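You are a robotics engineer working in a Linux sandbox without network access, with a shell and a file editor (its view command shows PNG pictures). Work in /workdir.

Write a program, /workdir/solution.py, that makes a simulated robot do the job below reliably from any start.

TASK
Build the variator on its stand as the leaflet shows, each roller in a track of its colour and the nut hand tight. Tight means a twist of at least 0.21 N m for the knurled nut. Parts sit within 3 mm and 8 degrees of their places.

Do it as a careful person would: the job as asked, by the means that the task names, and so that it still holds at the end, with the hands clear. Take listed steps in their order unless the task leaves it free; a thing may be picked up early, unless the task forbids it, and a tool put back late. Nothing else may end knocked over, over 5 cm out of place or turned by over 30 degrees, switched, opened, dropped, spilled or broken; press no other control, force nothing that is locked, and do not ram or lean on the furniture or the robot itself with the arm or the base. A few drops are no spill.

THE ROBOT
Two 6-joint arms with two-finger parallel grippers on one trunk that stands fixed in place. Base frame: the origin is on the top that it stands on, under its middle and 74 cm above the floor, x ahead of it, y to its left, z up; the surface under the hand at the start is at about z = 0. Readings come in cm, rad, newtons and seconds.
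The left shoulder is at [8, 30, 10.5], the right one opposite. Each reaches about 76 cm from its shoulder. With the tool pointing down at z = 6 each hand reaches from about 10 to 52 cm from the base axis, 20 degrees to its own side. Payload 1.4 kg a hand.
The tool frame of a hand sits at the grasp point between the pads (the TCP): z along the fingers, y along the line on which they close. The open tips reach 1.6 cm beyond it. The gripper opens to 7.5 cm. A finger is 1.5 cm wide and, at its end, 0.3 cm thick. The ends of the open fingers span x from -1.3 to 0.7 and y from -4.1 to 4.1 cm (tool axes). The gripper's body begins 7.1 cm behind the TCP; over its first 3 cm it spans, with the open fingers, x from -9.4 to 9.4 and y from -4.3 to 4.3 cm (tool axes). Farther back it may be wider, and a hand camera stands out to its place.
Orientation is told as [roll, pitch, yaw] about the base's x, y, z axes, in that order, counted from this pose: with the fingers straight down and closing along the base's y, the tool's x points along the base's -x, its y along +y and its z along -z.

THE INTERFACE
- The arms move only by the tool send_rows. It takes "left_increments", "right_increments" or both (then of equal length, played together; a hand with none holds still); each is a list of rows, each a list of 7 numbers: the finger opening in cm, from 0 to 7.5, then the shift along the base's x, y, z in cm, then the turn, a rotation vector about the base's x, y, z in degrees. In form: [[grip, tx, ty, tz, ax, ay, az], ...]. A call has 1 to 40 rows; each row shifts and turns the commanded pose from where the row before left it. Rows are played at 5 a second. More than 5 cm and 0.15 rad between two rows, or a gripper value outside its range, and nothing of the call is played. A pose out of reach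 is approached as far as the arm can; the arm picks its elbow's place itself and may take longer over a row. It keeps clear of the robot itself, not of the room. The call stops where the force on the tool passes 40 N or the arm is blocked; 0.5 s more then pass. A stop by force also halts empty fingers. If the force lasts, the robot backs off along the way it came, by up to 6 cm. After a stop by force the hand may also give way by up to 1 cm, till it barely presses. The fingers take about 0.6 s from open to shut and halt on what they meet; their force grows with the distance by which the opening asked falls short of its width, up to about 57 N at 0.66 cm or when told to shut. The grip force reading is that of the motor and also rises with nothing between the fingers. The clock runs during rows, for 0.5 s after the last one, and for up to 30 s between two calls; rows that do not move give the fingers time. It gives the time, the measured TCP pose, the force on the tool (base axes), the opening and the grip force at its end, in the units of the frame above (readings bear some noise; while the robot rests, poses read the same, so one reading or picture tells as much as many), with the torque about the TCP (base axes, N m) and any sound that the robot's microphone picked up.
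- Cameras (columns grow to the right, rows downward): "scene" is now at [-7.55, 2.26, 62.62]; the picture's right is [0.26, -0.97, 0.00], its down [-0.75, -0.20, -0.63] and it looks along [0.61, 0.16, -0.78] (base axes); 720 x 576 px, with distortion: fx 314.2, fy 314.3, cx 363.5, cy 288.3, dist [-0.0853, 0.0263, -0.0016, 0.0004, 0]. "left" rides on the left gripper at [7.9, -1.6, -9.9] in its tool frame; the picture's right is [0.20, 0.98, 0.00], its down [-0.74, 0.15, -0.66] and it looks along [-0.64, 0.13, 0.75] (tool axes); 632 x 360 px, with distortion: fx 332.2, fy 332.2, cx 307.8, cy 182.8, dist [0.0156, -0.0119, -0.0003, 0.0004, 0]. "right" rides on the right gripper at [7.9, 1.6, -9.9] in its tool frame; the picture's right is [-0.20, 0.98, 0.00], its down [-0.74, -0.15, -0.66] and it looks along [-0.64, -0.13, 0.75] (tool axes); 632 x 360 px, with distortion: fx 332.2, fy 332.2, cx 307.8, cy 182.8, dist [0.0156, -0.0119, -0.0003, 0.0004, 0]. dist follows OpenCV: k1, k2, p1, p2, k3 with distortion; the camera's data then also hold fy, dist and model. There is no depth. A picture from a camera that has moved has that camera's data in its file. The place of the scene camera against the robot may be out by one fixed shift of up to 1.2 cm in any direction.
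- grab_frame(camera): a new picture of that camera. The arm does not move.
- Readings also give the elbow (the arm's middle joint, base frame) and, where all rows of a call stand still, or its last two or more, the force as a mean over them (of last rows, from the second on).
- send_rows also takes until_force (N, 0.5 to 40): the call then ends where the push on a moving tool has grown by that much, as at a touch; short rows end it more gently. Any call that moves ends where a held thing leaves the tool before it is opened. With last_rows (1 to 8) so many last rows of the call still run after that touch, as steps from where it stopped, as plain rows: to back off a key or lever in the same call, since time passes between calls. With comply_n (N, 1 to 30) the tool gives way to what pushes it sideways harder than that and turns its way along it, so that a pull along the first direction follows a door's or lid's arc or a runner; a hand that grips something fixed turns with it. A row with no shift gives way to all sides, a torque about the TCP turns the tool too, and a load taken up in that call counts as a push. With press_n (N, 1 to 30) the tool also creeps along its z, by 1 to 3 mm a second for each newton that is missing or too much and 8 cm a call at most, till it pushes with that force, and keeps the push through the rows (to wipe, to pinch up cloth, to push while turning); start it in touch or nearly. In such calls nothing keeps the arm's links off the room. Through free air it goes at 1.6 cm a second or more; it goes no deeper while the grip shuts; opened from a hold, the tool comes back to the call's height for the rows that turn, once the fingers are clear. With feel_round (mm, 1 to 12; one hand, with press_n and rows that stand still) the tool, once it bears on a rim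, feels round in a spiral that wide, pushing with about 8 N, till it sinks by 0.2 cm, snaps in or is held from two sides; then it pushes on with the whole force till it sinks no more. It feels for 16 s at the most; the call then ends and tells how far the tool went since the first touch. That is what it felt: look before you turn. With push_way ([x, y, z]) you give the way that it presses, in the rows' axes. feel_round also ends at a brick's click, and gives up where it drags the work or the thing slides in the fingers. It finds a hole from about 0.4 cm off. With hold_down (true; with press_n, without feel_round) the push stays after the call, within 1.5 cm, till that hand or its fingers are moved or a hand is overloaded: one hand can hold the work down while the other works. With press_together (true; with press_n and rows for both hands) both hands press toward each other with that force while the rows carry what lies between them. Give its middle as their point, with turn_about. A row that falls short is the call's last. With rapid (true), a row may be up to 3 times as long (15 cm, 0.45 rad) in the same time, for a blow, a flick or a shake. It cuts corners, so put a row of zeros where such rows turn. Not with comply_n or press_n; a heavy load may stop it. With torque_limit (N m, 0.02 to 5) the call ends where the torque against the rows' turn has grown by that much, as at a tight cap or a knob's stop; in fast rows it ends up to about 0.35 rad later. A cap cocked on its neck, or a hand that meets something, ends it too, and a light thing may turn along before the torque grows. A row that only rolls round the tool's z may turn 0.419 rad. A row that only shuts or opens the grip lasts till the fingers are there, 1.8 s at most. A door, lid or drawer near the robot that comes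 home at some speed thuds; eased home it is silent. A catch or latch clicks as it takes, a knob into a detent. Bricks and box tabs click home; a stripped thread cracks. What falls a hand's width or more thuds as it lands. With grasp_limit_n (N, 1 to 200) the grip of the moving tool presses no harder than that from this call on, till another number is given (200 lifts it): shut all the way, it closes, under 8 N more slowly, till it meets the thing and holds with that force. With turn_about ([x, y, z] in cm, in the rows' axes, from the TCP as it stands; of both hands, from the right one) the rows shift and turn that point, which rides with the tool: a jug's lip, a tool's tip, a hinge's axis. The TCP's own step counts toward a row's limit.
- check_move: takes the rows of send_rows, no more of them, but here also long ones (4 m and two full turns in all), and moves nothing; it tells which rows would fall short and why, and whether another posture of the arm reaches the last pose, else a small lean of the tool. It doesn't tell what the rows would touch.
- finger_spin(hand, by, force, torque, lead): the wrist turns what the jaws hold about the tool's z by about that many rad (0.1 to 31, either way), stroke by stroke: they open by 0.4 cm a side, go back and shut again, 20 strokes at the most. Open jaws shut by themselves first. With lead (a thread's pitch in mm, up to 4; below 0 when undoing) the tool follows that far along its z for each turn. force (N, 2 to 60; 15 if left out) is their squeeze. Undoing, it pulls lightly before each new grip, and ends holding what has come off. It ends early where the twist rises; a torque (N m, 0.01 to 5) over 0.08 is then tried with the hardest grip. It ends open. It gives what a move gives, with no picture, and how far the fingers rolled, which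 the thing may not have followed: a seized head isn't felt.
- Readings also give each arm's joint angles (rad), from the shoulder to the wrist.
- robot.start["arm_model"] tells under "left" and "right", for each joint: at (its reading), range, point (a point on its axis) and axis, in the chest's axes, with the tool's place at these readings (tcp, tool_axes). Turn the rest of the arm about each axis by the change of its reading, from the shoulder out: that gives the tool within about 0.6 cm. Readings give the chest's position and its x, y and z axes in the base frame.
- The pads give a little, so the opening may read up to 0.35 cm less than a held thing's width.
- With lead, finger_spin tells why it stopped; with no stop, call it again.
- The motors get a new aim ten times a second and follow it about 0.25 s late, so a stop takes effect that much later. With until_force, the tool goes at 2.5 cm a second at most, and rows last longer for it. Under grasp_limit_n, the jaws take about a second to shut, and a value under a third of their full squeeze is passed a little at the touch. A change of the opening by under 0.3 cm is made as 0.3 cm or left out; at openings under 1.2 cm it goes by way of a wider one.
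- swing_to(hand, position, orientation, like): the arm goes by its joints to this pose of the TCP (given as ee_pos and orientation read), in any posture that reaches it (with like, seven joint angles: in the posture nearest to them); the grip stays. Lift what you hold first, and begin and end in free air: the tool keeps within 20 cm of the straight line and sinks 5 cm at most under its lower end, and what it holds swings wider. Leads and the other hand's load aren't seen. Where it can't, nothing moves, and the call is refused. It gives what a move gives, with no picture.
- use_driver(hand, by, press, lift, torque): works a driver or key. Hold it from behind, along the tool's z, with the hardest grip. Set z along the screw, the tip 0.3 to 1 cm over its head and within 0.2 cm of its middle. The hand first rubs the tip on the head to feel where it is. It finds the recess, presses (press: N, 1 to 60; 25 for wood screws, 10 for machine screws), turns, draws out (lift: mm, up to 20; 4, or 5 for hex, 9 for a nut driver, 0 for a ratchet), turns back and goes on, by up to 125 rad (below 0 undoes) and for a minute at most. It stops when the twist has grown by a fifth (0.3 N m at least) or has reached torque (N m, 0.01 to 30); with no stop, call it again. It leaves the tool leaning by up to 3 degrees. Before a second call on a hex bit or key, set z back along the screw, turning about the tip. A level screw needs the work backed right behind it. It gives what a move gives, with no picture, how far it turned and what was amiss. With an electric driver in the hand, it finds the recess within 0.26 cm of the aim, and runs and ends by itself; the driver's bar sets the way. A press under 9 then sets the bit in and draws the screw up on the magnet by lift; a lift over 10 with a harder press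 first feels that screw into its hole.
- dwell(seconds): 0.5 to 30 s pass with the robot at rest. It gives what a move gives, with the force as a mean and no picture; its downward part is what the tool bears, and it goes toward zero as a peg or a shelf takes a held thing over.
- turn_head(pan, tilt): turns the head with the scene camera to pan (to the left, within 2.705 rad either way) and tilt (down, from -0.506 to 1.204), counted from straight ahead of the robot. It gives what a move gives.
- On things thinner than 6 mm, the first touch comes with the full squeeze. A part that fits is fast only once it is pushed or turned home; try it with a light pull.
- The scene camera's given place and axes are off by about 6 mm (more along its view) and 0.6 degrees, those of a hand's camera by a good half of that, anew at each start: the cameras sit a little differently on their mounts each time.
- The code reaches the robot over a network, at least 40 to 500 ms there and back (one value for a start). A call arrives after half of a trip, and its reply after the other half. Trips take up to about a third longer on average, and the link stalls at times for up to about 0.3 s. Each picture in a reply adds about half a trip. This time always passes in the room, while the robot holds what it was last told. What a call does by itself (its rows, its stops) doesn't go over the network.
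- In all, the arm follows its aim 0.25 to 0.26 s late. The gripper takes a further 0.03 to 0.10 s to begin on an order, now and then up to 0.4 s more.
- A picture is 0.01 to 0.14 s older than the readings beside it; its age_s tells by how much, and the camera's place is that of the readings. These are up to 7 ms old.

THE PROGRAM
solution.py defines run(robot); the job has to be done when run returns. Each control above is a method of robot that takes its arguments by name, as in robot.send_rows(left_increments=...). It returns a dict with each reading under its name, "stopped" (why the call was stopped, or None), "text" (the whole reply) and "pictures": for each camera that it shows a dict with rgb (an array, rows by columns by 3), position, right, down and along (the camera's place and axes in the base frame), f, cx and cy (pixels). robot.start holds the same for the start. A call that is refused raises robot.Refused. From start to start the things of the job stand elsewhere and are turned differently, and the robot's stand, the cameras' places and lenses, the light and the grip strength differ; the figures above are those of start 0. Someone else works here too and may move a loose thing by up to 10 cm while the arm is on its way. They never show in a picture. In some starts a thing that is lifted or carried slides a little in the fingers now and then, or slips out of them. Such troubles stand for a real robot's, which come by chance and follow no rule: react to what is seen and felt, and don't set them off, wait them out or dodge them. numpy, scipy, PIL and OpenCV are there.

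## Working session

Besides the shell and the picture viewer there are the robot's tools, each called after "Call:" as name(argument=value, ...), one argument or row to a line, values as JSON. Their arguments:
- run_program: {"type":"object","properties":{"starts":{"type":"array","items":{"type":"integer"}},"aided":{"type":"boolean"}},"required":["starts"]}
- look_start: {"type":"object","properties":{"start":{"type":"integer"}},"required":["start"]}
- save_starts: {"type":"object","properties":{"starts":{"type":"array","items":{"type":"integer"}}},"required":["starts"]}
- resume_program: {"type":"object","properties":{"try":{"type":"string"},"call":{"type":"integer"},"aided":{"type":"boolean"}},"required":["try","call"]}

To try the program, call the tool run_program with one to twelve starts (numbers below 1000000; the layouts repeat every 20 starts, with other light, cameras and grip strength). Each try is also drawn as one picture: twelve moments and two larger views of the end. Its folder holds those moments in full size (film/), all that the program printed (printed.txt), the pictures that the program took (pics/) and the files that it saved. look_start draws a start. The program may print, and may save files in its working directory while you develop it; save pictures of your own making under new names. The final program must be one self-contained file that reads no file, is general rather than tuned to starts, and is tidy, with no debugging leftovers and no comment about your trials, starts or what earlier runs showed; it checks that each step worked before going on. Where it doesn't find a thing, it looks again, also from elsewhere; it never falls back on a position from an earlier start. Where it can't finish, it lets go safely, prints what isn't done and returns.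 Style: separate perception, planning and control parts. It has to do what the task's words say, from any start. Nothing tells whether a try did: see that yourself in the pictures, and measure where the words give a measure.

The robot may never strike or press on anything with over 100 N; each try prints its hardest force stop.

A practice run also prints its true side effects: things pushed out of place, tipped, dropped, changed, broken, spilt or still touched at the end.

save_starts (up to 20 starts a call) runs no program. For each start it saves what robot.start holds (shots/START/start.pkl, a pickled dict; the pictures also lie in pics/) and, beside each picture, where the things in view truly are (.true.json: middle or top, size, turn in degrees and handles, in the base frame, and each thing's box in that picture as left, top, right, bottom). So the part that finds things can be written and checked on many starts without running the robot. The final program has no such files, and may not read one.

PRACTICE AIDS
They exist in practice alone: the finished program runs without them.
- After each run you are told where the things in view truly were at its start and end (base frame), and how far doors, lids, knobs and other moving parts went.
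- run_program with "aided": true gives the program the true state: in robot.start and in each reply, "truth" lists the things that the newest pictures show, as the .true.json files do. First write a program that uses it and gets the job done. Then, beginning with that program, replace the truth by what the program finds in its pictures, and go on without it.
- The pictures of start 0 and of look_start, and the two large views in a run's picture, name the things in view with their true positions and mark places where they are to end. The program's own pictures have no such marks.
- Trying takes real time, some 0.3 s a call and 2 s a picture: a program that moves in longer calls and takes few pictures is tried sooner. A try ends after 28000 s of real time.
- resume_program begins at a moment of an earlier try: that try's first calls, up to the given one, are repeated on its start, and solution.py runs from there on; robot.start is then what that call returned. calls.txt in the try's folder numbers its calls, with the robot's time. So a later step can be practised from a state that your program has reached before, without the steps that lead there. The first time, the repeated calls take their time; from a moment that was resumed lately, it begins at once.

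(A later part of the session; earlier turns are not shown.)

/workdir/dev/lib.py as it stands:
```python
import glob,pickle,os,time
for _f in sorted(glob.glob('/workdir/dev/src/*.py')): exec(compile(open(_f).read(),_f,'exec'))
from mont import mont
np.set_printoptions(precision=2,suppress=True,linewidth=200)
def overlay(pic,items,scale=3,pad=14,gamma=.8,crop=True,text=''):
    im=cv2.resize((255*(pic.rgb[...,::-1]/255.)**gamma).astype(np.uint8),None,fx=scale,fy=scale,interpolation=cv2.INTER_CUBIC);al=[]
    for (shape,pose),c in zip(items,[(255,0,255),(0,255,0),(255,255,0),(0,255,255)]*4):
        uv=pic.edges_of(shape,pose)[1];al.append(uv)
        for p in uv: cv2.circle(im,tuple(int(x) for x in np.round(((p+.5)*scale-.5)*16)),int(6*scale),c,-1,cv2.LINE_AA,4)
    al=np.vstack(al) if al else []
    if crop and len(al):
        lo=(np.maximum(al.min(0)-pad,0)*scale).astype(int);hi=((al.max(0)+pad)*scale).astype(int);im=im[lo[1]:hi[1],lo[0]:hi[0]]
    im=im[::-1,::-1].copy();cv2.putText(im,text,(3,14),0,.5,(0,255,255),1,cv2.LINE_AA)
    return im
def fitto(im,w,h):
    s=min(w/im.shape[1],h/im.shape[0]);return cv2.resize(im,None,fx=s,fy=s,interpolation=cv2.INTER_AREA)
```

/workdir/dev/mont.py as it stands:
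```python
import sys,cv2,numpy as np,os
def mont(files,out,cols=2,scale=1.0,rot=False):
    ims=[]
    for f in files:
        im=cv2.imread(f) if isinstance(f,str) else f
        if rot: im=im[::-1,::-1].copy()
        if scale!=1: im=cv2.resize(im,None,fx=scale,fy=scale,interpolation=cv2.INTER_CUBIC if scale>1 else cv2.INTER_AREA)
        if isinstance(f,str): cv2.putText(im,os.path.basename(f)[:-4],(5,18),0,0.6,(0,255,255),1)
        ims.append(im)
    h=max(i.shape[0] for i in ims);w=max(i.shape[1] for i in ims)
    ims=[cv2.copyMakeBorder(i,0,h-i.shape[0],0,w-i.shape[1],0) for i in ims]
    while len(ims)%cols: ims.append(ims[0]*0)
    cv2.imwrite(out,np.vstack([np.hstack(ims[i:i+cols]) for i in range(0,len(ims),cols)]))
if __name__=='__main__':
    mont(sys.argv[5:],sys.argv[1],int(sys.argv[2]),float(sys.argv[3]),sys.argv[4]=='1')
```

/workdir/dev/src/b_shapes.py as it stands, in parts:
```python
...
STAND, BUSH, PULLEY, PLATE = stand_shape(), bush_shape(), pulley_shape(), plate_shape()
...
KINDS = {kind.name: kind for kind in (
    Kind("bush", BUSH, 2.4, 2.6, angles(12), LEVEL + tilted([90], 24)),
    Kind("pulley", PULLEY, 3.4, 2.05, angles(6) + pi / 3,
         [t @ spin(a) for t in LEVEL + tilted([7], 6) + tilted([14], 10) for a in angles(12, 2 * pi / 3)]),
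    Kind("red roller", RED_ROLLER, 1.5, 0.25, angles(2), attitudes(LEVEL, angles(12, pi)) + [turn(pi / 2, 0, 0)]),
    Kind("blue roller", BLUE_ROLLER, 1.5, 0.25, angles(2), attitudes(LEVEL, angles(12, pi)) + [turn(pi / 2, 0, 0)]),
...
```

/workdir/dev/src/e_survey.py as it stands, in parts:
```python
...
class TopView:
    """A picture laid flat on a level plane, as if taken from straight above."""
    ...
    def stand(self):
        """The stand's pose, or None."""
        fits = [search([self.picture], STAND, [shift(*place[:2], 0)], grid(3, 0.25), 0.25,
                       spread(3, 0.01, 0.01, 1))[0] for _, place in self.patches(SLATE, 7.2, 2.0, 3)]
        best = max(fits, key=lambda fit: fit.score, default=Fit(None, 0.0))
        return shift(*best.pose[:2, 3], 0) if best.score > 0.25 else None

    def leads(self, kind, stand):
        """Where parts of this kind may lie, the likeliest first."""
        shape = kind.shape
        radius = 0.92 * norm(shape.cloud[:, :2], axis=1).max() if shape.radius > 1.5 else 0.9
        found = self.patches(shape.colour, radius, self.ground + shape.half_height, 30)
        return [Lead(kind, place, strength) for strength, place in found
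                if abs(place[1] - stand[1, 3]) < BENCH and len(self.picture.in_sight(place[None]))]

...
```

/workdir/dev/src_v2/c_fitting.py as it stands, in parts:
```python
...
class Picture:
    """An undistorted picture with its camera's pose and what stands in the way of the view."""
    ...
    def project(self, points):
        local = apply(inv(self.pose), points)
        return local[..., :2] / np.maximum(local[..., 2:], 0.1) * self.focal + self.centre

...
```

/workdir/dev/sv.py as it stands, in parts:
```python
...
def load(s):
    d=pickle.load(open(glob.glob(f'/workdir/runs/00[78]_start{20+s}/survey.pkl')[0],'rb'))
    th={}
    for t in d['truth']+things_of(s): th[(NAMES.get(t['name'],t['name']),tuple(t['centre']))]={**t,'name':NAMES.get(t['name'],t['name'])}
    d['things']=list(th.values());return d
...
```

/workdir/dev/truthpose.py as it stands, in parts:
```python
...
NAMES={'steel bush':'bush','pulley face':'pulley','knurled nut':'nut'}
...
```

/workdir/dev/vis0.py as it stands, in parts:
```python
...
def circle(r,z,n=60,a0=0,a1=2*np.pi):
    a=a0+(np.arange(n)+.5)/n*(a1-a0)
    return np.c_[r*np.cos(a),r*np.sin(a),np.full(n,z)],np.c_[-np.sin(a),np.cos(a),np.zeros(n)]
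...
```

Call:
run_program(
  starts=[13,1,15,8],
  aided=true,
)

```text
start 13: the program ran to its end; ended at 1369 s after 559 calls; force stops 0; side effects: none; picture: runs/014_start13/film.png
truly, at the start (base frame, cm): variator stand middle [30.1, -2.9, 4.6], turned -91.0 degrees; steel bush middle [23.1, 17.3, 2.9], turned -73.0 degrees; pulley face middle [42.1, 17.5, 3.9], turned -89.0 degrees; ramp plate middle [31.8, 33.8, 2.2], turned 37.0 degrees; red roller middle [45.5, -19.0, 1.9], turned 0.0 degrees; blue roller middle [38.5, -19.0, 1.9], turned 0.0 degrees; red roller middle [45.5, -26.0, 1.9], turned 0.0 degrees; blue roller middle [38.5, -26.0, 1.9], turned 0.0 degrees; red roller middle [45.5, -33.0, 1.9], turned 0.0 degrees; blue roller middle [38.5, -33.0, 1.9], turned 0.0 degrees; slide piece middle [30.6, -14.4, 1.7], turned 149.0 degrees; slide piece middle [25.9, -18.7, 1.7], turned 123.0 degrees; slide piece middle [24.6, -30.1, 1.7], turned 39.0 degrees; knurled nut middle [31.6, -33.6, 1.7], turned 92.0 degrees; roller parts board middle [36.0, -27.5, 0.8], turned -90.0 degrees; pulley parts board middle [35.5, 21.8, 1.8], turned -89.0 degrees
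truly, at the end (base frame, cm): variator stand middle [30.1, -2.9, 4.6], turned -91.0 degrees; pulley face middle [30.1, -2.9, 5.5], turned -167.0 degrees; ramp plate middle [30.2, -2.9, 7.0], turned -48.0 degrees; slide piece middle [27.1, -5.7, 7.4], turned -137.0 degrees; slide piece middle [29.2, 1.1, 7.4], turned 103.0 degrees; slide piece middle [34.1, -4.1, 7.4], turned -17.0 degrees; knurled nut middle [30.1, -2.9, 9.0], turned -151.0 degrees; roller parts board middle [36.0, -27.5, 0.8], turned -90.0 degrees; pulley parts board middle [35.5, 21.8, 1.8], turned -89.0 degrees; new brake pad middle [30.0, 48.5, 4.4], turned -90.0 degrees
Again: the left arm stopped: stopped in row 12 (left hand): the held thing left the tool; the commanded pose is now the measured one.
Again: the right arm stopped: stopped in row 7 (right hand): the held thing left the tool; the commanded pose is now the measured one.
The variator is built.
real 1678 cpu 216 calls 560

start 1: the program ran to its end; ended at 1636 s after 579 calls; force stops 0; side effects: none; picture: runs/014_start1/film.png
truly, at the start (base frame, cm): variator stand middle [27.6, -7.2, 4.6], turned -88.0 degrees; steel bush middle [22.4, 12.9, 2.9], turned -138.0 degrees; pulley face middle [43.6, 5.7, 3.5], turned -88.0 degrees; ramp plate middle [25.2, 30.1, 2.0], turned -39.0 degrees; red roller middle [45.5, -24.0, 1.9], turned 0.0 degrees; blue roller middle [38.5, -24.0, 1.9], turned 0.0 degrees; red roller middle [45.5, -31.0, 1.9], turned 0.0 degrees; blue roller middle [38.5, -31.0, 1.9], turned 0.0 degrees; red roller middle [45.5, -38.0, 1.9], turned 0.0 degrees; blue roller middle [38.5, -38.0, 1.9], turned 0.0 degrees; slide piece middle [33.1, -36.7, 1.7], turned 52.0 degrees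; slide piece middle [27.8, -28.9, 1.7], turned 46.0 degrees; slide piece middle [27.4, -35.0, 1.7], turned 165.0 degrees; knurled nut middle [30.3, -42.5, 1.7], turned 64.0 degrees; roller parts board middle [36.0, -32.5, 0.8], turned -90.0 degrees; pulley parts board middle [36.0, 16.5, 1.8], turned -90.0 degrees
truly, at the end (base frame, cm): variator stand middle [27.6, -7.1, 4.6], turned -88.0 degrees; steel bush middle [27.5, -7.2, 5.0], turned -140.0 degrees; pulley face middle [27.5, -7.2, 5.5], turned -106.0 degrees; ramp plate middle [27.6, -7.2, 7.0], turned -107.0 degrees; blue roller middle [24.8, -7.8, 5.2], turned 15.0 degrees; red roller middle [25.6, -5.2, 5.2], turned 134.0 degrees; slide piece middle [23.6, -6.0, 7.4], turned 164.0 degrees; slide piece middle [30.5, -4.3, 7.4], turned 44.0 degrees; slide piece middle [28.5, -11.2, 7.4], turned -76.0 degrees; knurled nut middle [27.6, -7.1, 9.0], turned -156.0 degrees; roller parts board middle [36.0, -32.5, 0.8], turned -90.0 degrees; new brake pad middle [30.0, 43.5, 4.4], turned -90.0 degrees; pulley parts board middle [36.0, 16.5, 1.8], turned -90.0 degrees; new brake pad middle [30.0, 48.5, 4.4], turned -90.0 degrees
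Again: the bush is not where it was.
Again: the bush is not where it was.
Again: the red roller is not where it was.
The variator is built.
real 1852 cpu 233 calls 580

start 15: the program ran to its end; ended at 1471 s after 548 calls; force stops 0; side effects: none; picture: runs/014_start15/film.png
truly, at the start (base frame, cm): variator stand middle [27.5, 2.8, 4.6], turned -92.0 degrees; steel bush middle [21.8, 23.0, 2.9], turned -39.0 degrees; pulley face middle [43.8, 10.4, 2.9], turned 85.0 degrees; ramp plate middle [21.4, 34.5, 2.2], turned -108.0 degrees; red roller middle [44.7, -18.0, 1.9], turned -8.0 degrees; blue roller middle [37.8, -16.9, 1.9], turned -8.0 degrees; red roller middle [43.7, -24.9, 1.9], turned -8.0 degrees; blue roller middle [36.8, -23.9, 1.9], turned -8.0 degrees; red roller middle [42.7, -31.8, 1.9], turned -8.0 degrees; blue roller middle [35.8, -30.8, 1.9], turned -8.0 degrees; slide piece middle [19.2, -7.3, 1.0], turned -133.0 degrees; slide piece middle [20.3, -17.3, 1.7], turned -85.0 degrees; slide piece middle [22.5, -23.6, 1.7], turned -83.0 degrees; knurled nut middle [17.6, -22.4, 1.0], turned 49.0 degrees; pulley parts board middle [36.0, 26.5, 1.8], turned -90.0 degrees; roller parts board middle [34.1, -25.0, 0.8], turned -98.0 degrees
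truly, at the end (base frame, cm): variator stand middle [27.5, 2.8, 4.6], turned -92.0 degrees; pulley face middle [27.5, 2.8, 5.5], turned 87.0 degrees; ramp plate middle [27.4, 2.8, 7.0], turned 87.0 degrees; slide piece middle [31.6, 2.6, 7.4], turned -3.0 degrees; slide piece middle [34.6, -6.2, 0.8], turned -149.0 degrees; slide piece middle [25.2, -0.7, 7.4], turned -122.0 degrees; knurled nut middle [17.1, -22.3, 0.8], turned 48.0 degrees; roller parts board middle [34.1, -24.9, 0.8], turned -98.0 degrees; pulley parts board middle [36.0, 26.5, 1.8], turned -90.0 degrees
Again: the blue roller is not where it was.
Again: the slide piece is not where it was.
Again: the slide piece is not where it was.
Again: the slide piece is not where it was.
Again: the slide piece is not where it was.
Again: the fingers missed the slide piece.
Again: the slide piece is not where it was.
Again: the slide piece is not where it was.
Not done: the slide piece could not be fitted. Still to be fitted: 1 x slide piece, 1 x nut.
real 1680 cpu 367 calls 549

start 8: the program ran to its end; ended at 390 s after 107 calls; force stops 0; side effects: none; picture: runs/014_start8/film.png
truly, at the start (base frame, cm): variator stand middle [27.4, -4.3, 4.6], turned -91.0 degrees; steel bush middle [22.1, 14.7, 2.9], turned 8.0 degrees; pulley face middle [44.1, -5.8, 2.5], turned -179.0 degrees; ramp plate middle [21.5, 32.9, 2.0], turned -69.0 degrees; red roller middle [45.5, -19.0, 1.9], turned 0.0 degrees; blue roller middle [38.5, -19.0, 1.9], turned 0.0 degrees; red roller middle [45.5, -26.0, 1.9], turned 0.0 degrees; blue roller middle [38.5, -26.0, 1.9], turned 0.0 degrees; red roller middle [45.5, -33.0, 1.9], turned 0.0 degrees; blue roller middle [38.5, -33.0,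 1.9], turned 0.0 degrees; slide piece middle [22.1, -16.0, 1.7], turned 25.0 degrees; slide piece middle [21.3, -20.5, 1.7], turned -177.0 degrees; slide piece middle [20.8, -37.7, 1.7], turned -51.0 degrees; knurled nut middle [19.8, -27.3, 1.3], turned -42.0 degrees; roller parts board middle [36.0, -27.5, 0.8], turned -90.0 degrees; pulley parts board middle [36.0, 21.5, 1.8], turned -90.0 degrees
truly, at the end (base frame, cm): variator stand middle [27.4, -4.3, 4.6], turned -91.0 degrees; steel bush middle [25.5, 10.0, 2.9], turned 0.0 degrees; pulley face middle [44.1, -5.8, 2.5], turned -179.0 degrees; ramp plate middle [21.5, 32.9, 2.0], turned -69.0 degrees; red roller middle [45.5, -19.0, 1.9], turned 0.0 degrees; blue roller middle [38.5, -19.0, 1.9], turned 0.0 degrees; red roller middle [45.5, -26.0, 1.9], turned 0.0 degrees; blue roller middle [38.5, -26.0, 1.9], turned 0.0 degrees; red roller middle [45.5, -33.0, 1.9], turned 0.0 degrees; blue roller middle [38.5, -33.0, 1.9], turned 0.0 degrees; slide piece middle [22.1, -16.0, 1.7], turned 25.0 degrees; slide piece middle [21.3, -20.5, 1.7], turned -177.0 degrees; slide piece middle [20.8, -37.7, 1.7], turned -51.0 degrees; knurled nut middle [19.8, -27.3, 1.3], turned -42.0 degrees; roller parts board middle [36.0, -27.5, 0.8], turned -90.0 degrees; pulley parts board middle [36.0, 21.5, 1.8], turned -90.0 degrees
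Again: the bush is not where it was.
Again: the bush is not where it was.
Again: the bush is not where it was.
Again: the bush is not where it was.
Again: the bush is not where it was.
Again: the bush is not where it was.
Again: the bush is not where it was.
Again: the bush is not where it was.
Not done: the bush could not be fitted. Still to be fitted: 1 x bush, 1 x pulley, 3 x red roller, 3 x blue roller, 1 x ramp plate, 3 x slide piece, 1 x nut.
real 416 cpu 78 calls 108
```

```bash
cd /workdir; grep -E "hover|confirm|SETBACK|settled|proof" runs/014_start13/notes.txt | cut -c1-150
```

```text
[42]   hover 0.47 [ 0.43  0.27 -0.03 -0.91  0.95 -0.  ] #30 col 1.00
[58]     settled [0. 0.] [-0.02 -0.02  0.07 -0.16  0.14  0.16]
[69] confirm bush 0.44 [ 0.03  0.02  0.   -0.29  0.59  0.01] 0.01 #34 col 1.00
[77]   hover 0.69 [ 0.05  0.   -0.05  0.49 -0.46 -0.02] #37 col 1.00
[83] SETBACK the left arm stopped: stopped in row 12 (left hand): the held thing left the tool; the commanded pose is now the measured one
[94]   hover 0.68 [-0.15 -0.16  0.18  0.24 -0.45 -0.18] #41 col 1.00
[111]     settled [0. 0.] [ 0.09 -0.05 -0.05 -0.06 -0.41  0.19]
[120] confirm pulley 0.68 [-0.05  0.05 -0.05 -0.06  0.05 -0.62] 0.07 #45 col 1.00
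[128]   hover 0.6 [-0.05 -0.05  0.18 -1.63  0.01 -1.24] #48 col 1.00
[143]     settled [0. 0.] [ 0.04 -0.08 -0.02 -0.11  0.08 -0.01]
[150] confirm red roller 0.53 [ 0.04 -0.08 -0.   -0.13 -0.45 -3.12] 2.83 #52 col 1.00
[158]   hover 0.57 [ 0.02 -0.03  0.18 -1.16  0.01 -1.38] #55 col 1.00
[168]     settled [0. 0.] [-0.01 -0.01  0.04 -0.08  0.21 -0.14]
[175] confirm red roller 0.54 [ 0.23  0.07 -0.    1.02  0.34  1.39] 2.66 #59 col 1.00
[183]   hover 0.65 [ 0.09  0.05  0.03 -2.16 -0.15 -0.72] #62 col 1.00
[196]     settled [0. 0.] [ 0.01 -0.01  0.06  0.35 -0.13  0.09]
[203] confirm red roller 0.49 [ 0.06 -0.02 -0.   -0.16  0.15 -0.71] 2.96 #66 col 1.00
[211]   hover 0.71 [ 0.11 -0.19  0.12 -1.06 -0.   -3.13] #69 col 1.00
[226]     settled [0. 0.] [ 0.04 -0.01 -0.02 -0.04  0.    0.13]
[233] confirm blue roller 0.52 [ 0.08  0.    0.   -0.02 -0.01 -0.04] 2.97 #73 col 1.00
[241]   hover 0.68 [ 0.09 -0.09  0.06 -1.68  0.03 -1.98] #76 col 1.00
[258]     settled [0. 0.] [-0.08  0.01  0.08 -0.17  0.24 -0.24]
[265] confirm blue roller 0.52 [-0.03  0.    0.   -0.13 -0.54 -1.9 ] 2.9 #80 col 1.00
[273]   hover 0.73 [ 0.1  -0.13 -0.02 -0.57 -0.01 -4.09] #83 col 1.00
[290]     settled [0. 0.] [-0.02 -0.07 -0.14 -0.3   0.13 -0.31]
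[297] confirm blue roller 0.45 [ 0.03  0.05 -0.    0.03 -0.03  0.32] 2.91 #87 col 1.00
[305]   hover 0.68 [-0.03 -0.13  0.08  0.85 -0.09  0.11] #90 col 1.00
[320]     settled [0. 0.] [-0.02 -0.03 -0.17 -0.24 -0.01 -0.35]
[328] confirm ramp plate 0.6 [ 0.08 -0.02  0.05 -0.32 -1.1   0.68] 0.11 #94 col 1.00
[336]   hover 0.55 [-0.04 -0.08 -0.05 -0.13 -1.07 -0.92] #97 col 1.00
[352]     settled [0. 0.] [ 0.02  0.   -0.05 -0.03 -0.19 -0.35]
[359] confirm slide piece 0.59 [-0.01 -0.02  0.    0.26 -0.64  0.16] 4.15 #101 col 1.00
[367]   hover 0.64 [-0.04  0.05 -0.06 -0.92 -0.28 -1.72] #104 col 1.00
[382]     settled [0. 0.] [-0.06 -0.1  -0.02 -0.29  0.   -0.03]
[389] confirm slide piece 0.58 [-0.    0.09  0.01  0.22  0.19  0.65] 4.09 #108 col 1.00
[398]   hover 0.6 [ 0.13 -0.1   0.09  0.02 -0.06 -0.26] #111 col 1.00
[415]     settled [0. 0.] [-0.12  0.12 -0.18 -0.03  0.37  0.05]
[422] confirm slide piece 0.65 [ 0.02 -0.03  0.   -0.36 -0.29  1.94] 4.11 #115 col 1.00
[430]   hover 0.58 [ 0.18 -0.01 -0.06  0.25  0.27 -0.01] #118 col 1.00
[436] SETBACK the right arm stopped: stopped in row 7 (right hand): the held thing left the tool; the commanded pose is now the measured one
[448]   hover 0.58 [ 0.12  0.01 -0.   -0.57  0.56  0.  ] #123 col 1.00
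[464]     settled [0. 0.] [-0.11 -0.13 -0.09 -0.14  0.25 -0.07]
[555]   proof 0.0
[558] confirm nut 0.58 [ 0.05  0.01  0.01  1.71 -0.74 -0.02] 0.07 #132 col 1.00
```

View /workdir/runs/014_start13/film.png

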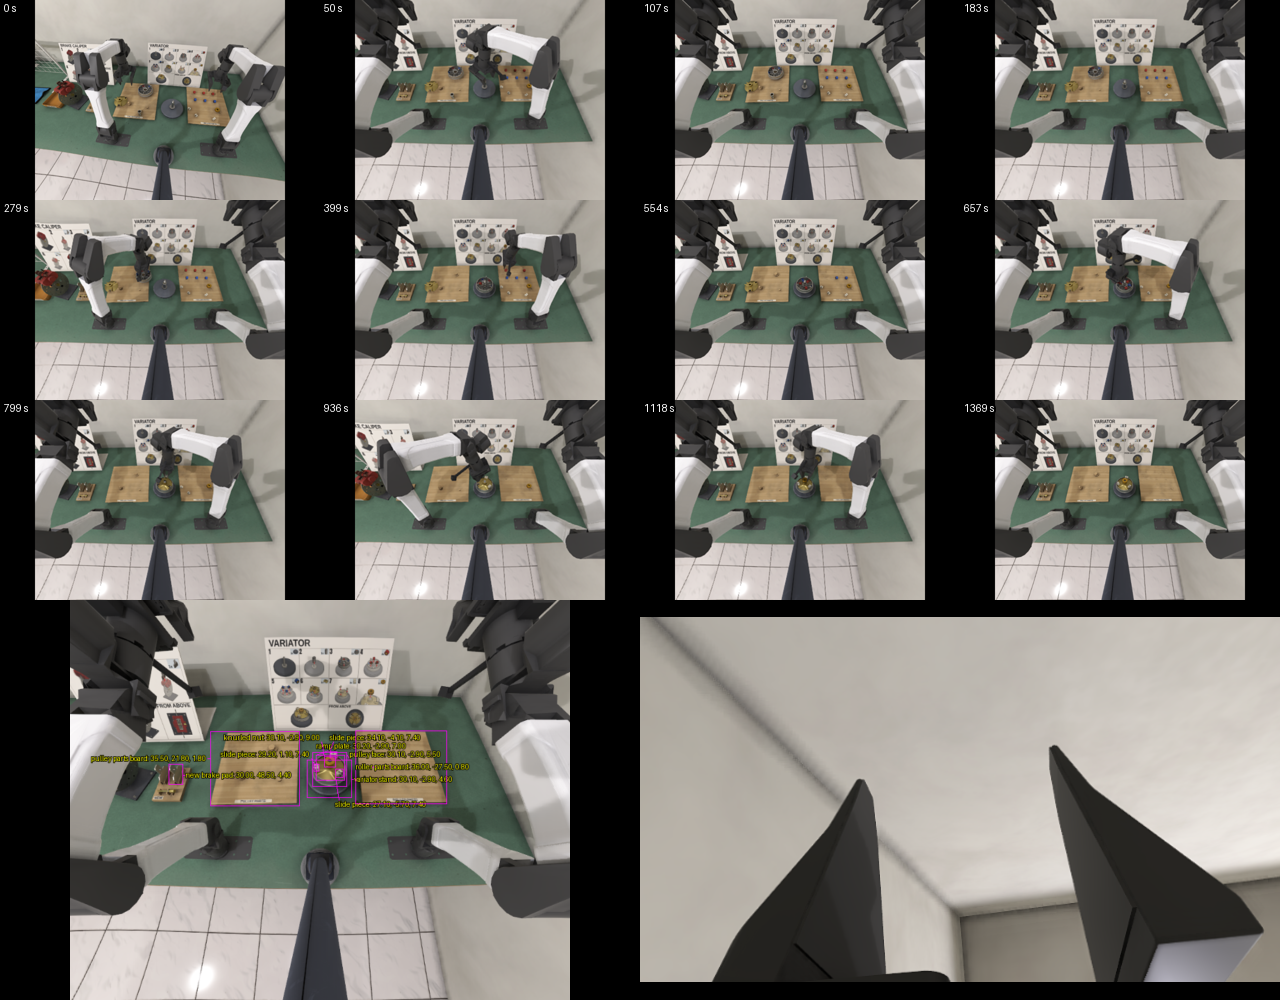

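```bash
cd /workdir; for s in 8 1 15; do echo "== $s"; grep -E "first|twice|plan|hover|SETBACK|shut|at grip" runs/014_start$s/notes.txt | awk '/SETBACK/{for(i=n-4;i<=n;i++) if(i>0 && !(i in p)){print a[i];p[i]=1}; print; next}{a[++n]=$0}' | cut -c1-170 | head -48; done
```

```text
== 8
[37]   first bush 0.55 [23.16 14.76  2.8 ] 2.84 #28 col 1.00
[39]   twice bush 0.53 [23.14 14.82  2.86] 0.0 -0.04 #29 col 1.00
[39] plan bush right 0 0.68 lean [15. 15.] [28.39 -4.24  3.  ] [ 1.24  0.75  1.06  1.06  1.62  0.2   0.88  0.17  1.83  0.88  1.53 -0.14]
[42]   hover 0.05 [-0.61  0.54  0.   -0.1   0.34  0.01] #30 col 0.37
[42] SETBACK the bush is not where it was
[46]   first bush 0.29 [28.58 -4.66  5.09] 87.05 #31 col 1.00
[46]   first bush 0.43 [40.17 -4.44  5.76] 85.68 #32 col 1.00
[48]   twice bush 0.35 [42.01 -4.67  4.71] 85.61 50.03 #33 col 1.00
[48] plan bush left None 2.92 lean [37. 33.] [15.42  8.72  4.11] [ 0.81  0.49  1.57  0.47  1.74  0.18  1.52  0.53  1.78  1.35  1.9  -0.52]
[51]   hover 0.27 [-0.04  0.01  0.04  0.39  0.73  2.56] #34 col 1.00
[51] SETBACK the bush is not where it was
[55]   first bush 0.29 [26.76 -3.82  5.54] 88.27 #35 col 0.94
[55]   first bush 0.43 [41.67 -2.63  5.15] 86.3 #36 col 1.00
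[57]   twice bush 0.35 [43.81 -2.54  3.74] 85.14 -50.72 #37 col 1.00
[57] plan bush left None 3.25 lean [28. 37.] [ 28.65 -19.4    1.28] [ 0.97  0.74  1.27  1.03  2.07 -1.84  1.17  0.69  1.29  0.53  1.66  0.08]
[61]   hover 0.24 [-0.44  0.   -0.    0.09 -0.27 -0.9 ] #38 col 1.00
[61] SETBACK the bush is not where it was
[66]   first bush 0.24 [28.54 -4.56  5.4 ] 89.54 #39 col 1.00
[66]   first bush 0.43 [38.82 -4.44  6.41] 87.47 #40 col 1.00
[68]   twice bush 0.34 [38.32 -4.73  7.09] 88.69 63.53 #41 col 0.38
[68] plan bush left None 2.22 lean [37. 33.] [9.65 4.   0.35] [0.89 0.37 1.64 0.54 1.82 0.3  1.03 0.37 1.98 1.14 1.11 0.92]
[71]   hover 0.19 [-0.06  0.82 -0.04 -0.14 -0.29  2.18] #42 col 1.00
[71] SETBACK the bush is not where it was
[75]   first bush 0.29 [27.9  -4.69  5.09] 2.22 #43 col 0.92
[75]   first bush 0.41 [40.3  -2.93  6.08] 86.7 #44 col 1.00
[77]   twice bush 0.35 [42.86 -3.    4.09] 85.92 -53.43 #45 col 1.00
[77] plan bush right None 1.36 lean [37. 33.] [ 15.   -15.45   0.3 ] [ 0.68  0.29  1.87  0.33  1.67  0.15  1.3   0.36  2.03  1.3   1.73 -0.22]
[79]   hover 0.27 [-0.41 -0.25  0.05  0.16 -0.26  0.7 ] #46 col 1.00
[79] SETBACK the bush is not where it was
[83]   first bush 0.27 [26.78 -3.78  5.58] 87.0 #47 col 0.97
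[83]   first bush 0.43 [38.91 -4.42  6.26] 86.77 #48 col 1.00
[85]   twice bush 0.35 [38.46 -4.7   6.82] 85.86 64.09 #49 col 0.38
[85] plan bush left None 1.83 lean [37. 33.] [9.55 4.   0.3 ] [0.88 0.37 1.66 0.51 1.77 0.23 1.03 0.37 1.98 1.14 1.11 0.92]
[88]   hover 0.2 [-0.56 -0.43  0.06 -0.19 -0.32  0.7 ] #50 col 1.00
[88] SETBACK the bush is not where it was
[92]   first bush 0.28 [26.83 -3.74  5.77] 82.56 #51 col 0.95
[92]   first bush 0.43 [39.15 -4.46  6.22] 86.7 #52 col 1.00
[94]   twice bush 0.34 [38.28 -4.89  7.03] 89.91 62.85 #53 col 1.00
[94] plan bush left None 2.63 lean [37. 33.] [15.35  8.6   4.15] [ 0.9   0.39  1.61  0.56  1.84  0.33  1.52  0.53  1.78  1.35  1.9  -0.52]
[97]   hover 0.24 [-0.14  0.82 -0.    0.03  0.06  1.58] #54 col 1.00
[97] SETBACK the bush is not where it was
[101]   first bush 0.29 [26.91 -3.81  5.37] 87.42 #55 col 0.95
[101]   first bush 0.42 [38.99 -4.49  6.17] 87.66 #56 col 1.00
[103]   twice bush 0.34 [38.53 -4.75  6.83] 87.58 63.81 #57 col 0.38
[103] plan bush left None 2.06 lean [37. 33.] [14.7   7.47  0.33] [ 0.88  0.37  1.64  0.53  1.8   0.27  1.52  0.51  1.78  1.36  1.9  -0.53]
[106]   hover 0.27 [-0.38 -0.72 -0.03  0.66  1.19  2.35] #58 col 1.00
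[106] SETBACK the bush is not where it was
== 1
[41]   first bush 0.27 [ 23.14 -33.03   2.73] 88.03 #34 col 0.59
[43]   first bush 0.38 [47.38  7.82  3.4 ] 86.84 #35 col 1.00
[45]   twice bush 0.34 [48.05  7.92  2.65] 87.67 58.67 #36 col 1.00
[45] plan bush left None 4.27 lean [37. 33.] [15.38  6.66  4.13] [ 0.47  0.42  1.76  0.31  1.47 -0.04  1.52  0.6   1.65  1.37  1.86 -0.44]
[48]   hover 0.22 [ 0.38 -0.64  0.03 -0.42 -0.59 -0.58] #37 col 1.00
[48] SETBACK the bush is not where it was
[64]   twice bush 0.32 [48.04  7.65  2.64] 86.95 38.01 #51 col 0.78
[64]   first bush 0.36 [47.14  7.51  3.52] 88.37 #52 col 1.00
[66]   twice bush 0.34 [47.69  7.47  2.91] 88.43 61.07 #53 col 1.00
[66] plan bush left None 4.61 lean [37. 33.] [15.   14.74  4.14] [ 0.5   0.41  1.76  0.31  1.52  0.03  1.29  0.45  1.9   1.33  1.71 -0.18]
[69]   hover 0.23 [ 0.05 -0.03 -0.04 -0.65 -1.01 -1.56] #54 col 1.00
[69] SETBACK the bush is not where it was
[154]   shut 1.39 [-0.02  0.16  0.14  0.13 -0.19  0.06]
[177]   first red roller 0.61 [ 46.51 -30.34   1.49] 3.28 #82 col 1.00
[179]   twice red roller 0.61 [ 46.37 -30.06   1.86] 0.0 -178.75 #83 col 1.00
[179] plan red roller right 2 1.49 lean [22.   22.01] [27.31 -9.29  5.12] [-0.01  0.33  1.8   0.64  1.6   0.01  0.71 -0.07  2.1   0.8   1.38 -0.56]
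[181]   hover 0.06 [ 0.06  0.5  -0.01 -0.11  0.   -1.96] #84 col 0.34
[181] SETBACK the red roller is not where it was
== 15
[182]   shut 1.37 [-0.04 -0.06  0.11 -0.06 -0.09 -0.1 ]
[205]   first blue roller 0.67 [ 37.5  -23.95   1.33] 9.01 #64 col 1.00
[207]   twice blue roller 0.66 [ 37.33 -23.65   1.73] 0.0 170.74 #65 col 1.00
[207] plan blue roller right 5 1.16 lean [15.   14.96] [30.45  4.5   5.13] [0.2  0.15 2.01 0.74 1.66 0.39 0.96 0.5  1.39 1.01 1.69 0.48]
[209]   hover 0.06 [ 0.93 -0.06  0.01  0.39 -0.09 -4.  ] #66 col 0.32
[209] SETBACK the blue roller is not where it was
[401]   shut 1.77 [ 0.05  0.09  0.11  0.19 -0.44  0.17]
[424]   first slide piece 0.35 [ 18.82 -24.12   1.8 ] 173.43 #117 col 1.00
[426]   twice slide piece 0.39 [ 19.34 -24.68   1.05] 10.99 -16.73 #118 col 1.00
[426] plan slide piece right 0 8.77 lean [18.99  8.19] [25.92  6.78  6.62] [ 0.46 -0.64  2.63  0.91  1.8   0.76  1.11  0.58  1.18  1.29  1.46 -0.89]
[428]   hover 0.17 [-0.04  0.05 -0.01  0.2  -0.15 -2.57] #119 col 0.99
[428] SETBACK the slide piece is not where it was
[432]   first slide piece 0.52 [25.55 -0.08  7.81] 4.34 #121 col 1.00
[435]   first slide piece 0.36 [ 18.87 -24.12   1.74] 172.66 #122 col 1.00
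[437]   twice slide piece 0.37 [ 19.52 -24.52   0.57] 6.19 3.0 #123 col 1.00
[437] plan slide piece right 0 15.98 lean [11.94  7.52] [25.96  6.73  6.55] [ 0.46 -0.43  2.55  0.89  1.73  0.44  1.12  0.59  1.17  1.3   1.47 -0.88]
[439]   hover 0.22 [-0.25 -0.24 -0.    0.29  0.07  0.09] #124 col 0.78
[439] SETBACK the slide piece is not where it was
[450]   first slide piece 0.32 [ 18.9  -24.43   1.73] 176.69 #130 col 0.95
[450]   first slide piece 0.36 [ 19.46 -20.51   1.41] 12.25 #131 col 1.00
[452]   twice slide piece 0.47 [ 20.44 -20.08   0.17] 12.55 -6.91 #132 col 1.00
[452] plan slide piece right 0 4.23 lean [20.54  7.49] [25.95  6.75  6.52] [ 0.68 -0.5   2.61  0.77  1.81  0.81  1.12  0.59  1.17  1.3   1.47 -0.88]
[454]   hover 0.16 [-0.21 -0.16  0.   -0.25  0.79  1.62] #133 col 0.61
[454] SETBACK the slide piece is not where it was
[462]   first slide piece 0.12 [36.16  3.36  1.09] 92.13 #139 col 0.32
[465]   first slide piece 0.37 [ 18.45 -24.58   2.54] 13.33 #140 col 1.00
[467]   twice slide piece 0.44 [ 19.18 -24.77   1.3 ] 14.37 -10.57 #141 col 0.95
[467] plan slide piece right 0 18.65 lean [22.3   7.48] [25.94  6.76  6.53] [ 0.44 -0.77  2.68  0.9   1.76  0.63  1.12  0.59  1.17  1.3   1.47 -0.88]
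[469]   hover 0.22 [-0.72  0.01 -0.06 -0.49  0.77  2.71] #142 col 0.70
[469] SETBACK the slide piece is not where it was
[480]   twice slide piece 0.39 [ 19.13 -24.69   1.15] 83.71 -13.67 #148 col 1.00
[480] plan slide piece right None 1.14 lean [33. 37.] [13.   -0.18  0.14] [ 0.11  0.34  2.14  1.24  1.43  0.26  1.29 -0.19  2.5   0.19  1.4  -0.18]
[482]   hover 0.5 [ 0.26  0.48  0.02 -0.16  0.94  0.87] #149 col 1.00
[485]   at grip [-0.35 -0.06  0.51  0.46  1.14 -0.28]
[486]   shut 0.0 [-0.36 -0.28  0.48  0.01  1.11  0.53]
[486] SETBACK the fingers missed the slide piece
[495]   first slide piece 0.13 [36.25  3.29  1.19] 93.95 #153 col 0.32
[497]   first slide piece 0.36 [21.73 30.07  0.65] 1.8 #154 col 1.00
[499]   twice slide piece 0.36 [22.57 29.24 -1.17] 0.0 -2.52 #155 col 1.00
[499] plan slide piece left None 0.87 lean [10.  10.5] [24.99 18.    0.91] [0.06 0.11 2.27 1.   1.57 0.04 0.32 0.15 2.1  1.08 1.44 0.85]
[501]   hover 0.3 [-0.13 -0.1   0.    0.03 -1.27  1.99] #156 col 1.00
[501] SETBACK the slide piece is not where it was
[511]   first slide piece 0.06 [12.77 45.65  1.85] 92.7 #163 col 0.32
[514]   first slide piece 0.36 [ 21.08 -18.33   1.18] 87.88 #164 col 0.84
[516]   twice slide piece 0.39 [ 20.62 -18.38   1.57] 90.0 4.46 #165 col 0.94
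[516] plan slide piece left None 2.2 lean [37. 33.] [17.26 14.    0.22] [ 1.22  0.55  1.59  0.41  1.41 -0.19  0.58  0.42  2.    1.28  1.27  0.51]
[519]   hover 0.17 [-0.7   0.44 -0.03 -0.18 -0.25  0.03] #166 col 1.00
[519] SETBACK the slide piece is not where it was
```

```bash
cd /workdir; sed -n '/^\[3[3-9]\]\|^\[[4-7][0-9]\]/p' runs/014_start1/notes.txt | grep -v "stand \|held\|register" | cut -c1-120 | head -50; echo; grep -n "slide" runs/014_start15/notes.txt | cut -c1-140 | head -24; grep -E "STOPPED|EXTRA" runs/014_start*/notes.txt | cut -c1-200 | grep -v torque | head
```

```text
[33] calibrated 7 [1.53 0.62 0.42 0.51 0.31 0.53 0.78] [-0.31 -0.12  0.72  0.13  0.24 -4.23] [ 0.26  0.4  -0.  ]
[35] survey 0.57 0.57 [ 0.14 -0.03 -0.22]
[37]   first bush 0.33 [27.66 -6.72  2.4 ] 85.41 #28 col 1.00
[37]   first bush 0.24 [23.15 -9.52  3.33] 87.78 #29 col 0.82
[39]   first bush 0.08 [  9.84 -43.04   2.44] 87.64 #30 col 0.38
[39]   first bush 0.31 [  9.69 -36.55   3.12] 88.94 #31 col 1.00
[41]   first bush 0.33 [ 24.47 -34.59   2.57] 87.64 #32 col 0.94
[41]   first bush 0.18 [ 28.83 -35.01   2.88] 89.57 #33 col 0.72
[41]   first bush 0.27 [ 23.14 -33.03   2.73] 88.03 #34 col 0.59
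[43]   first bush 0.38 [47.38  7.82  3.4 ] 86.84 #35 col 1.00
[45]   twice bush 0.34 [48.05  7.92  2.65] 87.67 58.67 #36 col 1.00
[45] plan bush left None 4.27 lean [37. 33.] [15.38  6.66  4.13] [ 0.47  0.42  1.76  0.31  1.47 -0.04  1.52  0.6   1.65 
[48]   hover 0.22 [ 0.38 -0.64  0.03 -0.42 -0.59 -0.58] #37 col 1.00
[48] SETBACK the bush is not where it was
[50] survey 0.58 0.58 [ 0.13 -0.02 -0.21]
[52]   first bush 0.32 [26.42 -5.92  5.33] 88.25 #38 col 1.00
[54]   first bush 0.3 [ 24.23 -33.96   2.81] 89.49 #39 col 1.00
[54]   first bush 0.16 [ 28.54 -35.38   2.62] 89.49 #40 col 0.67
[54]   first bush 0.29 [ 23.09 -32.61   2.68] 87.47 #41 col 0.65
[54]   first bush 0.27 [ 29.34 -27.22   2.56] 85.12 #42 col 0.71
[55]    EXTRA send_rows {'right hand out of reach, approached as far as the arm can': 'row 31 (row 31: the arm would mee
[56]   first bush 0.31 [12.29 34.15  2.89] 87.26 #43 col 1.00
[56]   first bush 0.32 [ 9.95 34.17  2.98] 87.48 #44 col 1.00
[56]   first bush 0.36 [16.13 39.55  3.61] 87.94 #45 col 1.00
[58]   twice bush 0.12 [16.79 40.4   3.08] 86.93 -13.34 #46 col 0.38
[58]   first bush 0.37 [15.75 37.72  2.94] 89.55 #47 col 1.00
[60]   twice bush 0.14 [16.   38.08  2.68] 89.71 -31.35 #48 col 0.38
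[60]   first bush 0.24 [ 9.54 37.51  2.76] 88.44 #49 col 1.00
[62]   first bush 0.35 [47.36  7.61  3.35] 88.27 #50 col 1.00
[64]   twice bush 0.32 [48.04  7.65  2.64] 86.95 38.01 #51 col 0.78
[64]   first bush 0.36 [47.14  7.51  3.52] 88.37 #52 col 1.00
[66]   twice bush 0.34 [47.69  7.47  2.91] 88.43 61.07 #53 col 1.00
[66] plan bush left None 4.61 lean [37. 33.] [15.   14.74  4.14] [ 0.5   0.41  1.76  0.31  1.52  0.03  1.29  0.45  1.9  
[69]   hover 0.23 [ 0.05 -0.03 -0.04 -0.65 -1.01 -1.56] #54 col 1.00
[69] SETBACK the bush is not where it was
[71] survey 0.58 0.58 [ 0.1  -0.06 -0.2 ]
[73]   first bush 0.33 [27.46 -6.94  4.93] 4.15 #55 col 1.00
[75]   first bush 0.1 [ 11.38 -45.46   3.  ] 88.79 #56 col 0.39
[75]   first bush 0.31 [  8.77 -37.91   2.91] 85.35 #57 col 1.00
[77]   first bush 0.28 [ 24.24 -33.94   3.2 ] 89.01 #58 col 0.98
[77]   first bush 0.25 [ 23.14 -33.69   2.97] 87.78 #59 col 0.59
[77]   first bush 0.16 [ 28.83 -35.12   3.04] 89.08 #60 col 0.73

237:[342]   first slide piece 0.52 [19.29 -7.07  1.33] 90.59 #99 col 1.00
238:[344]   twice slide piece 0.54 [19.53 -7.05  1.03] 90.0 48.2 #100 col 1.00
239:[344] plan slide piece left None 2.26 lean [37. 33.] [17.26 14.    0.22] [1.3  0.21 2.09 0.32 1.9  0.5  0.58 0.42 2.   1.28 1.27 0.51]
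248:[362]   first slide piece 0.57 [ 22.77 -23.31   1.78] 0.84 #103 col 1.00
249:[364]   twice slide piece 0.58 [ 22.86 -23.36   1.65] 0.0 -83.68 #104 col 1.00
250:[364] plan slide piece right 1 1.54 lean [8.  8.1] [25.76 -0.43  6.48] [ 0.46 -0.3   2.43  0.97  1.44 -1.18  0.99  0.34  1.55  1.11  1.5
266:[389] confirm slide piece 0.6 [ 0.    0.01  0.01 -0.02 -0.04  0.23] 4.14 #109 col 1.00
268:[393]   first slide piece 0.65 [17.41 14.36  1.5 ] 1.59 #110 col 1.00
269:[395]   twice slide piece 0.63 [17.32 14.03  1.16] 5.68 -91.05 #111 col 1.00
270:[395] plan slide piece left 1 1.53 lean [13.67  8.17] [32.13  2.74  6.63] [ 0.93 -0.26  2.42  0.83  1.43 -0.63  0.76  0.47  1.36  1.26  
286:[420] confirm slide piece 0.56 [-0.04 -0.02  0.   -0.19 -0.6  -0.57] 4.12 #116 col 1.00
288:[424]   first slide piece 0.35 [ 18.82 -24.12   1.8 ] 173.43 #117 col 1.00
289:[426]   twice slide piece 0.39 [ 19.34 -24.68   1.05] 10.99 -16.73 #118 col 1.00
290:[426] plan slide piece right 0 8.77 lean [18.99  8.19] [25.92  6.78  6.62] [ 0.46 -0.64  2.63  0.91  1.8   0.76  1.11  0.58  1.18  1.29 
292:[428] SETBACK the slide piece is not where it was
295:[432]   first slide piece 0.54 [31.83  3.09  7.74] 4.4 #120 col 1.00
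296:[432]   first slide piece 0.52 [25.55 -0.08  7.81] 4.34 #121 col 1.00
297:[435]   first slide piece 0.36 [ 18.87 -24.12   1.74] 172.66 #122 col 1.00
298:[437]   twice slide piece 0.37 [ 19.52 -24.52   0.57] 6.19 3.0 #123 col 1.00
299:[437] plan slide piece right 0 15.98 lean [11.94  7.52] [25.96  6.73  6.55] [ 0.46 -0.43  2.55  0.89  1.73  0.44  1.12  0.59  1.17  1.3 
301:[439] SETBACK the slide piece is not where it was
304:[443]   first slide piece 0.51 [25.54 -0.09  7.76] 3.43 #125 col 1.00
305:[443]   first slide piece 0.18 [24.66  6.89  7.78] 88.29 #126 col 0.60
306:[443]   first slide piece 0.35 [30.22  7.91  7.57] 95.82 #127 col 1.00
runs/014_start1/notes.txt:[55]    EXTRA send_rows {'right hand out of reach, approached as far as the arm can': 'row 31 (row 31: the arm would meet the other arm; short by 1.4 cm and 0.017 rad)'}
runs/014_start13/notes.txt:[83]    STOPPED send_rows stopped in row 12 (left hand): the held thing left the tool; the commanded pose is now the measured one
runs/014_start13/notes.txt:[83]    EXTRA send_rows {'stopped in row 12 (left hand)': 'the held thing left the tool; the commanded pose is now the measured one'}
runs/014_start13/notes.txt:[436]    STOPPED send_rows stopped in row 7 (right hand): the held thing left the tool; the commanded pose is now the measured one
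runs/014_start13/notes.txt:[436]    EXTRA send_rows {'stopped in row 7 (right hand)': 'the held thing left the tool; the commanded pose is now the measured one'}
```

```bash
cd /workdir/dev; ls; cat sv.py | head -40; cat t5.py; cat truthpose.py
```

```text
base0.py
build.py
e1.py
e2.py
e3.py
f1.py
f2.py
f3.py
f4.py
f5.py
g1.py
g2.py
g3.py
g4.py
harness.py
k2.py
k3.py
k4.py
kin1.py
lib.py
models0.py
mont.py
p1.py
p2.py
p3.py
p4.py
p5.py
replay.py
src
src_v1
src_v2
sv.py
t1.py
t2.py
t3.py
t4.py
t5.py
t6.py
t7.py
truthpose.py
vis0.py
x_fric.py
x_nut.py
x_survey.py
from lib import *
exec(open('truthpose.py').read())
def load(s):
    d=pickle.load(open(glob.glob(f'/workdir/runs/00[78]_start{20+s}/survey.pkl')[0],'rb'))
    th={}
    for t in d['truth']+things_of(s): th[(NAMES.get(t['name'],t['name']),tuple(t['centre']))]={**t,'name':NAMES.get(t['name'],t['name'])}
    d['things']=list(th.values());return d
def pics(d):
    out=[Picture(x) for x in d['scene']]
    for x,pose,tool in d['hand']:
        p=Picture(x);p.pose=pose;p.tool=tool;p.gripper=Gripper(7.5);p.screens={p.gripper:tool};out.append(p)
    return out
def ortho(p,h=0.9,S=6):
    X,Y=np.meshgrid(np.arange(66,4,-1/S),np.arange(62,-56,-1/S),indexing='ij')
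    return p.sample(p.rgb,p.project(np.dstack([X,Y,X*0+h])))
from sv import *
import sys
KN=sys.argv[1].split(',') if len(sys.argv)>1 else list(KINDS)
R={};crops=[]
for s in range(20):
    d=load(s);T=d['things'];S=tpose([t for t in T if t['name']=='variator stand'][0]);P=pics(d)
    st=TopView(P[0]).stand();off=st[:3,3]-S[:3,3];up=None
    for i in (0,3,4,5,6,7,8):
        if i>=len(P): continue
        p=P[i];p.screens[STAND]=st;v=TopView(p)
        if i==0: up=v.uprights
        else: v.uprights=up
        for k in [KINDS[n] for n in KN]:
            L=v.leads(k,st);tr=[np.array(t['centre'])+off for t in T if t['name']==k.name]
            ok=[min(norm((l.place-c)[:2]) for c in tr)<3 for l in L]
            for c in tr:
                if not len(p.in_sight(c[None])) or not p.shows(p.project(c),25) or (i and norm(c-p.pose[:3,3])>40): continue
                dd=[norm((l.place-c)[:2]) for l in L];j=int(np.argmin(dd)) if L else 0
                hit=bool(L) and dd[j]<3
                R.setdefault((k.name,'scene' if i==0 else 'hand'),[]).append((j-sum(ok[:j]) if hit else 30,dd[j] if hit else 0,s))
                if hit and j-sum(ok[:j])>1 and len(crops)<400:
                    for l in [L[j]]+[l for l,o in zip(L,ok) if not o][:2]:
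                        u=p.project(l.place);w=int(3*p.focal[0]/norm(l.place-p.pose[:3,3]))
                        crops.append(cv2.resize(cv2.getRectSubPix(p.rgb[...,::-1].copy(),(2*w,2*w),tuple(map(float,u))),(80,80),interpolation=cv2.INTER_CUBIC))
for k,w in R.items():
    w=np.array(w);print(k,len(w),'false ahead: mean %.1f'%w[:,0].mean(),'n>0',(w[:,0]>0).sum(),'n>3',(w[:,0]>3).sum(),'miss',w[w[:,0]==30,2].astype(int),'err',np.percentile(w[:,1],[50,90,100]))
if crops: mont(crops[:162],'../tmp/m.png',18)
import json
NAMES={'steel bush':'bush','pulley face':'pulley','knurled nut':'nut'}
def things_of(s):
    th={}
    for f in glob.glob(f'/workdir/shots/{s}/pics/*.true.json'):
        for t in json.load(open(f))['things']: th[(t['name'],tuple(t['centre']))]=t
    return [{**t,'name':NAMES.get(t['name'],t['name'])} for t in th.values()]
def tpose(t):
    n=t['name'];c=np.array(t['centre'],float)
    if n=='variator stand': return shift(c[0],c[1],0)
    k=KINDS[n];y=radians(t['yaw']-(90 if n in('pulley','ramp plate') else 0))
    return shift(c)@spin(y)@shift(-(np.array([0,0,2.45]) if n=='pulley' else np.array([0,0,1.3]) if n=='ramp plate' else k.shape.middle))
```

```bash
cd /workdir/dev; cat > lg.py <<'E'
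from lib import *
exec(open('truthpose.py').read())
def log(name): return pickle.load(open(glob.glob(f'/workdir/runs/{name}/log.pkl')[0],'rb'))
def scenes(L): return [(k,c[2]) for k,c in enumerate(L) if k and c[0]=='grab_frame' and c[1]['camera']=='scene']
def truth(r): return [{**t,'name':NAMES.get(t['name'],t['name'])} for t in r.get('truth',[])]
E
cat > u1.py <<'E'
from lg import *
ims=[]
for name,k,kind in (('014_start1',35,'bush'),('014_start8',44,'bush'),('014_start15',422,'slide piece')):
    L=log(name);k,r=min(scenes(L),key=lambda x:abs(x[0]-k));p=Picture(r['pictures']['scene']);v=TopView(p);st=TopView(Picture(scenes(L)[0][1]['pictures']['scene'])).stand()
    p.screens={STAND:st}
    im=cv2.resize(p.rgb[...,::-1],None,fx=2.5,fy=2.5,interpolation=cv2.INTER_CUBIC)
    ls=v.leads(KINDS[kind],st)
    for i,l in enumerate(ls[:14]):
        u=tuple((p.project(l.place)*2.5).astype(int));cv2.circle(im,u,22,(255,0,255),1);cv2.putText(im,str(i),(u[0]+20,u[1]),0,.6,(0,255,255),2)
    print(name,k,[(l.place[:2].round(0).tolist(),round(float(l.strength),2)) for l in ls[:14]],[t['centre'] for t in truth(r) if t['name']==kind])
    ims.append(im[380:900,200:1650])
cv2.imwrite('../tmp/m.png',np.vstack(ims))
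E
python u1.py
```

```text
014_start1 35 [([27.0, -6.0], 0.29), ([9.0, -44.0], 0.26), ([27.0, -33.0], 0.23), ([49.0, 7.0], 0.19), ([14.0, 38.0], 0.17), ([13.0, 33.0], 0.16), ([22.0, 13.0], 0.16), ([32.0, -35.0], 0.16), ([42.0, 9.0], 0.15), ([8.0, 29.0], 0.15), ([43.0, 5.0], 0.15), ([14.0, -32.0], 0.14), ([46.0, 10.0], 0.14), ([14.0, -37.0], 0.13)] [[22.4, 12.9, 2.9]]
014_start8 44 [([28.0, 11.0], 0.46), ([9.0, -48.0], 0.3), ([50.0, -8.0], 0.2), ([21.0, -24.0], 0.19), ([20.0, -37.0], 0.19), ([8.0, 30.0], 0.18), ([14.0, 39.0], 0.18), ([14.0, -33.0], 0.18), ([21.0, -30.0], 0.17), ([50.0, -3.0], 0.17), ([21.0, -20.0], 0.17), ([14.0, -38.0], 0.17), ([43.0, -6.0], 0.15), ([44.0, -10.0], 0.15)] [[25.5, 10.0, 2.9]]
014_start15 422 [([37.0, 3.0], 0.78), ([19.0, -26.0], 0.21), ([20.0, -20.0], 0.16), ([21.0, 24.0], 0.16), ([21.0, 32.0], 0.16), ([10.0, 44.0], 0.15), ([10.0, 40.0], 0.14), ([13.0, -40.0], 0.13), ([11.0, -43.0], 0.13), ([12.0, 37.0], 0.11), ([9.0, -34.0], 0.1), ([9.0, 36.0], 0.1)] [[31.6, 2.6, 7.4], [20.3, -17.3, 1.7], [25.2, -0.7, 7.4]]
```

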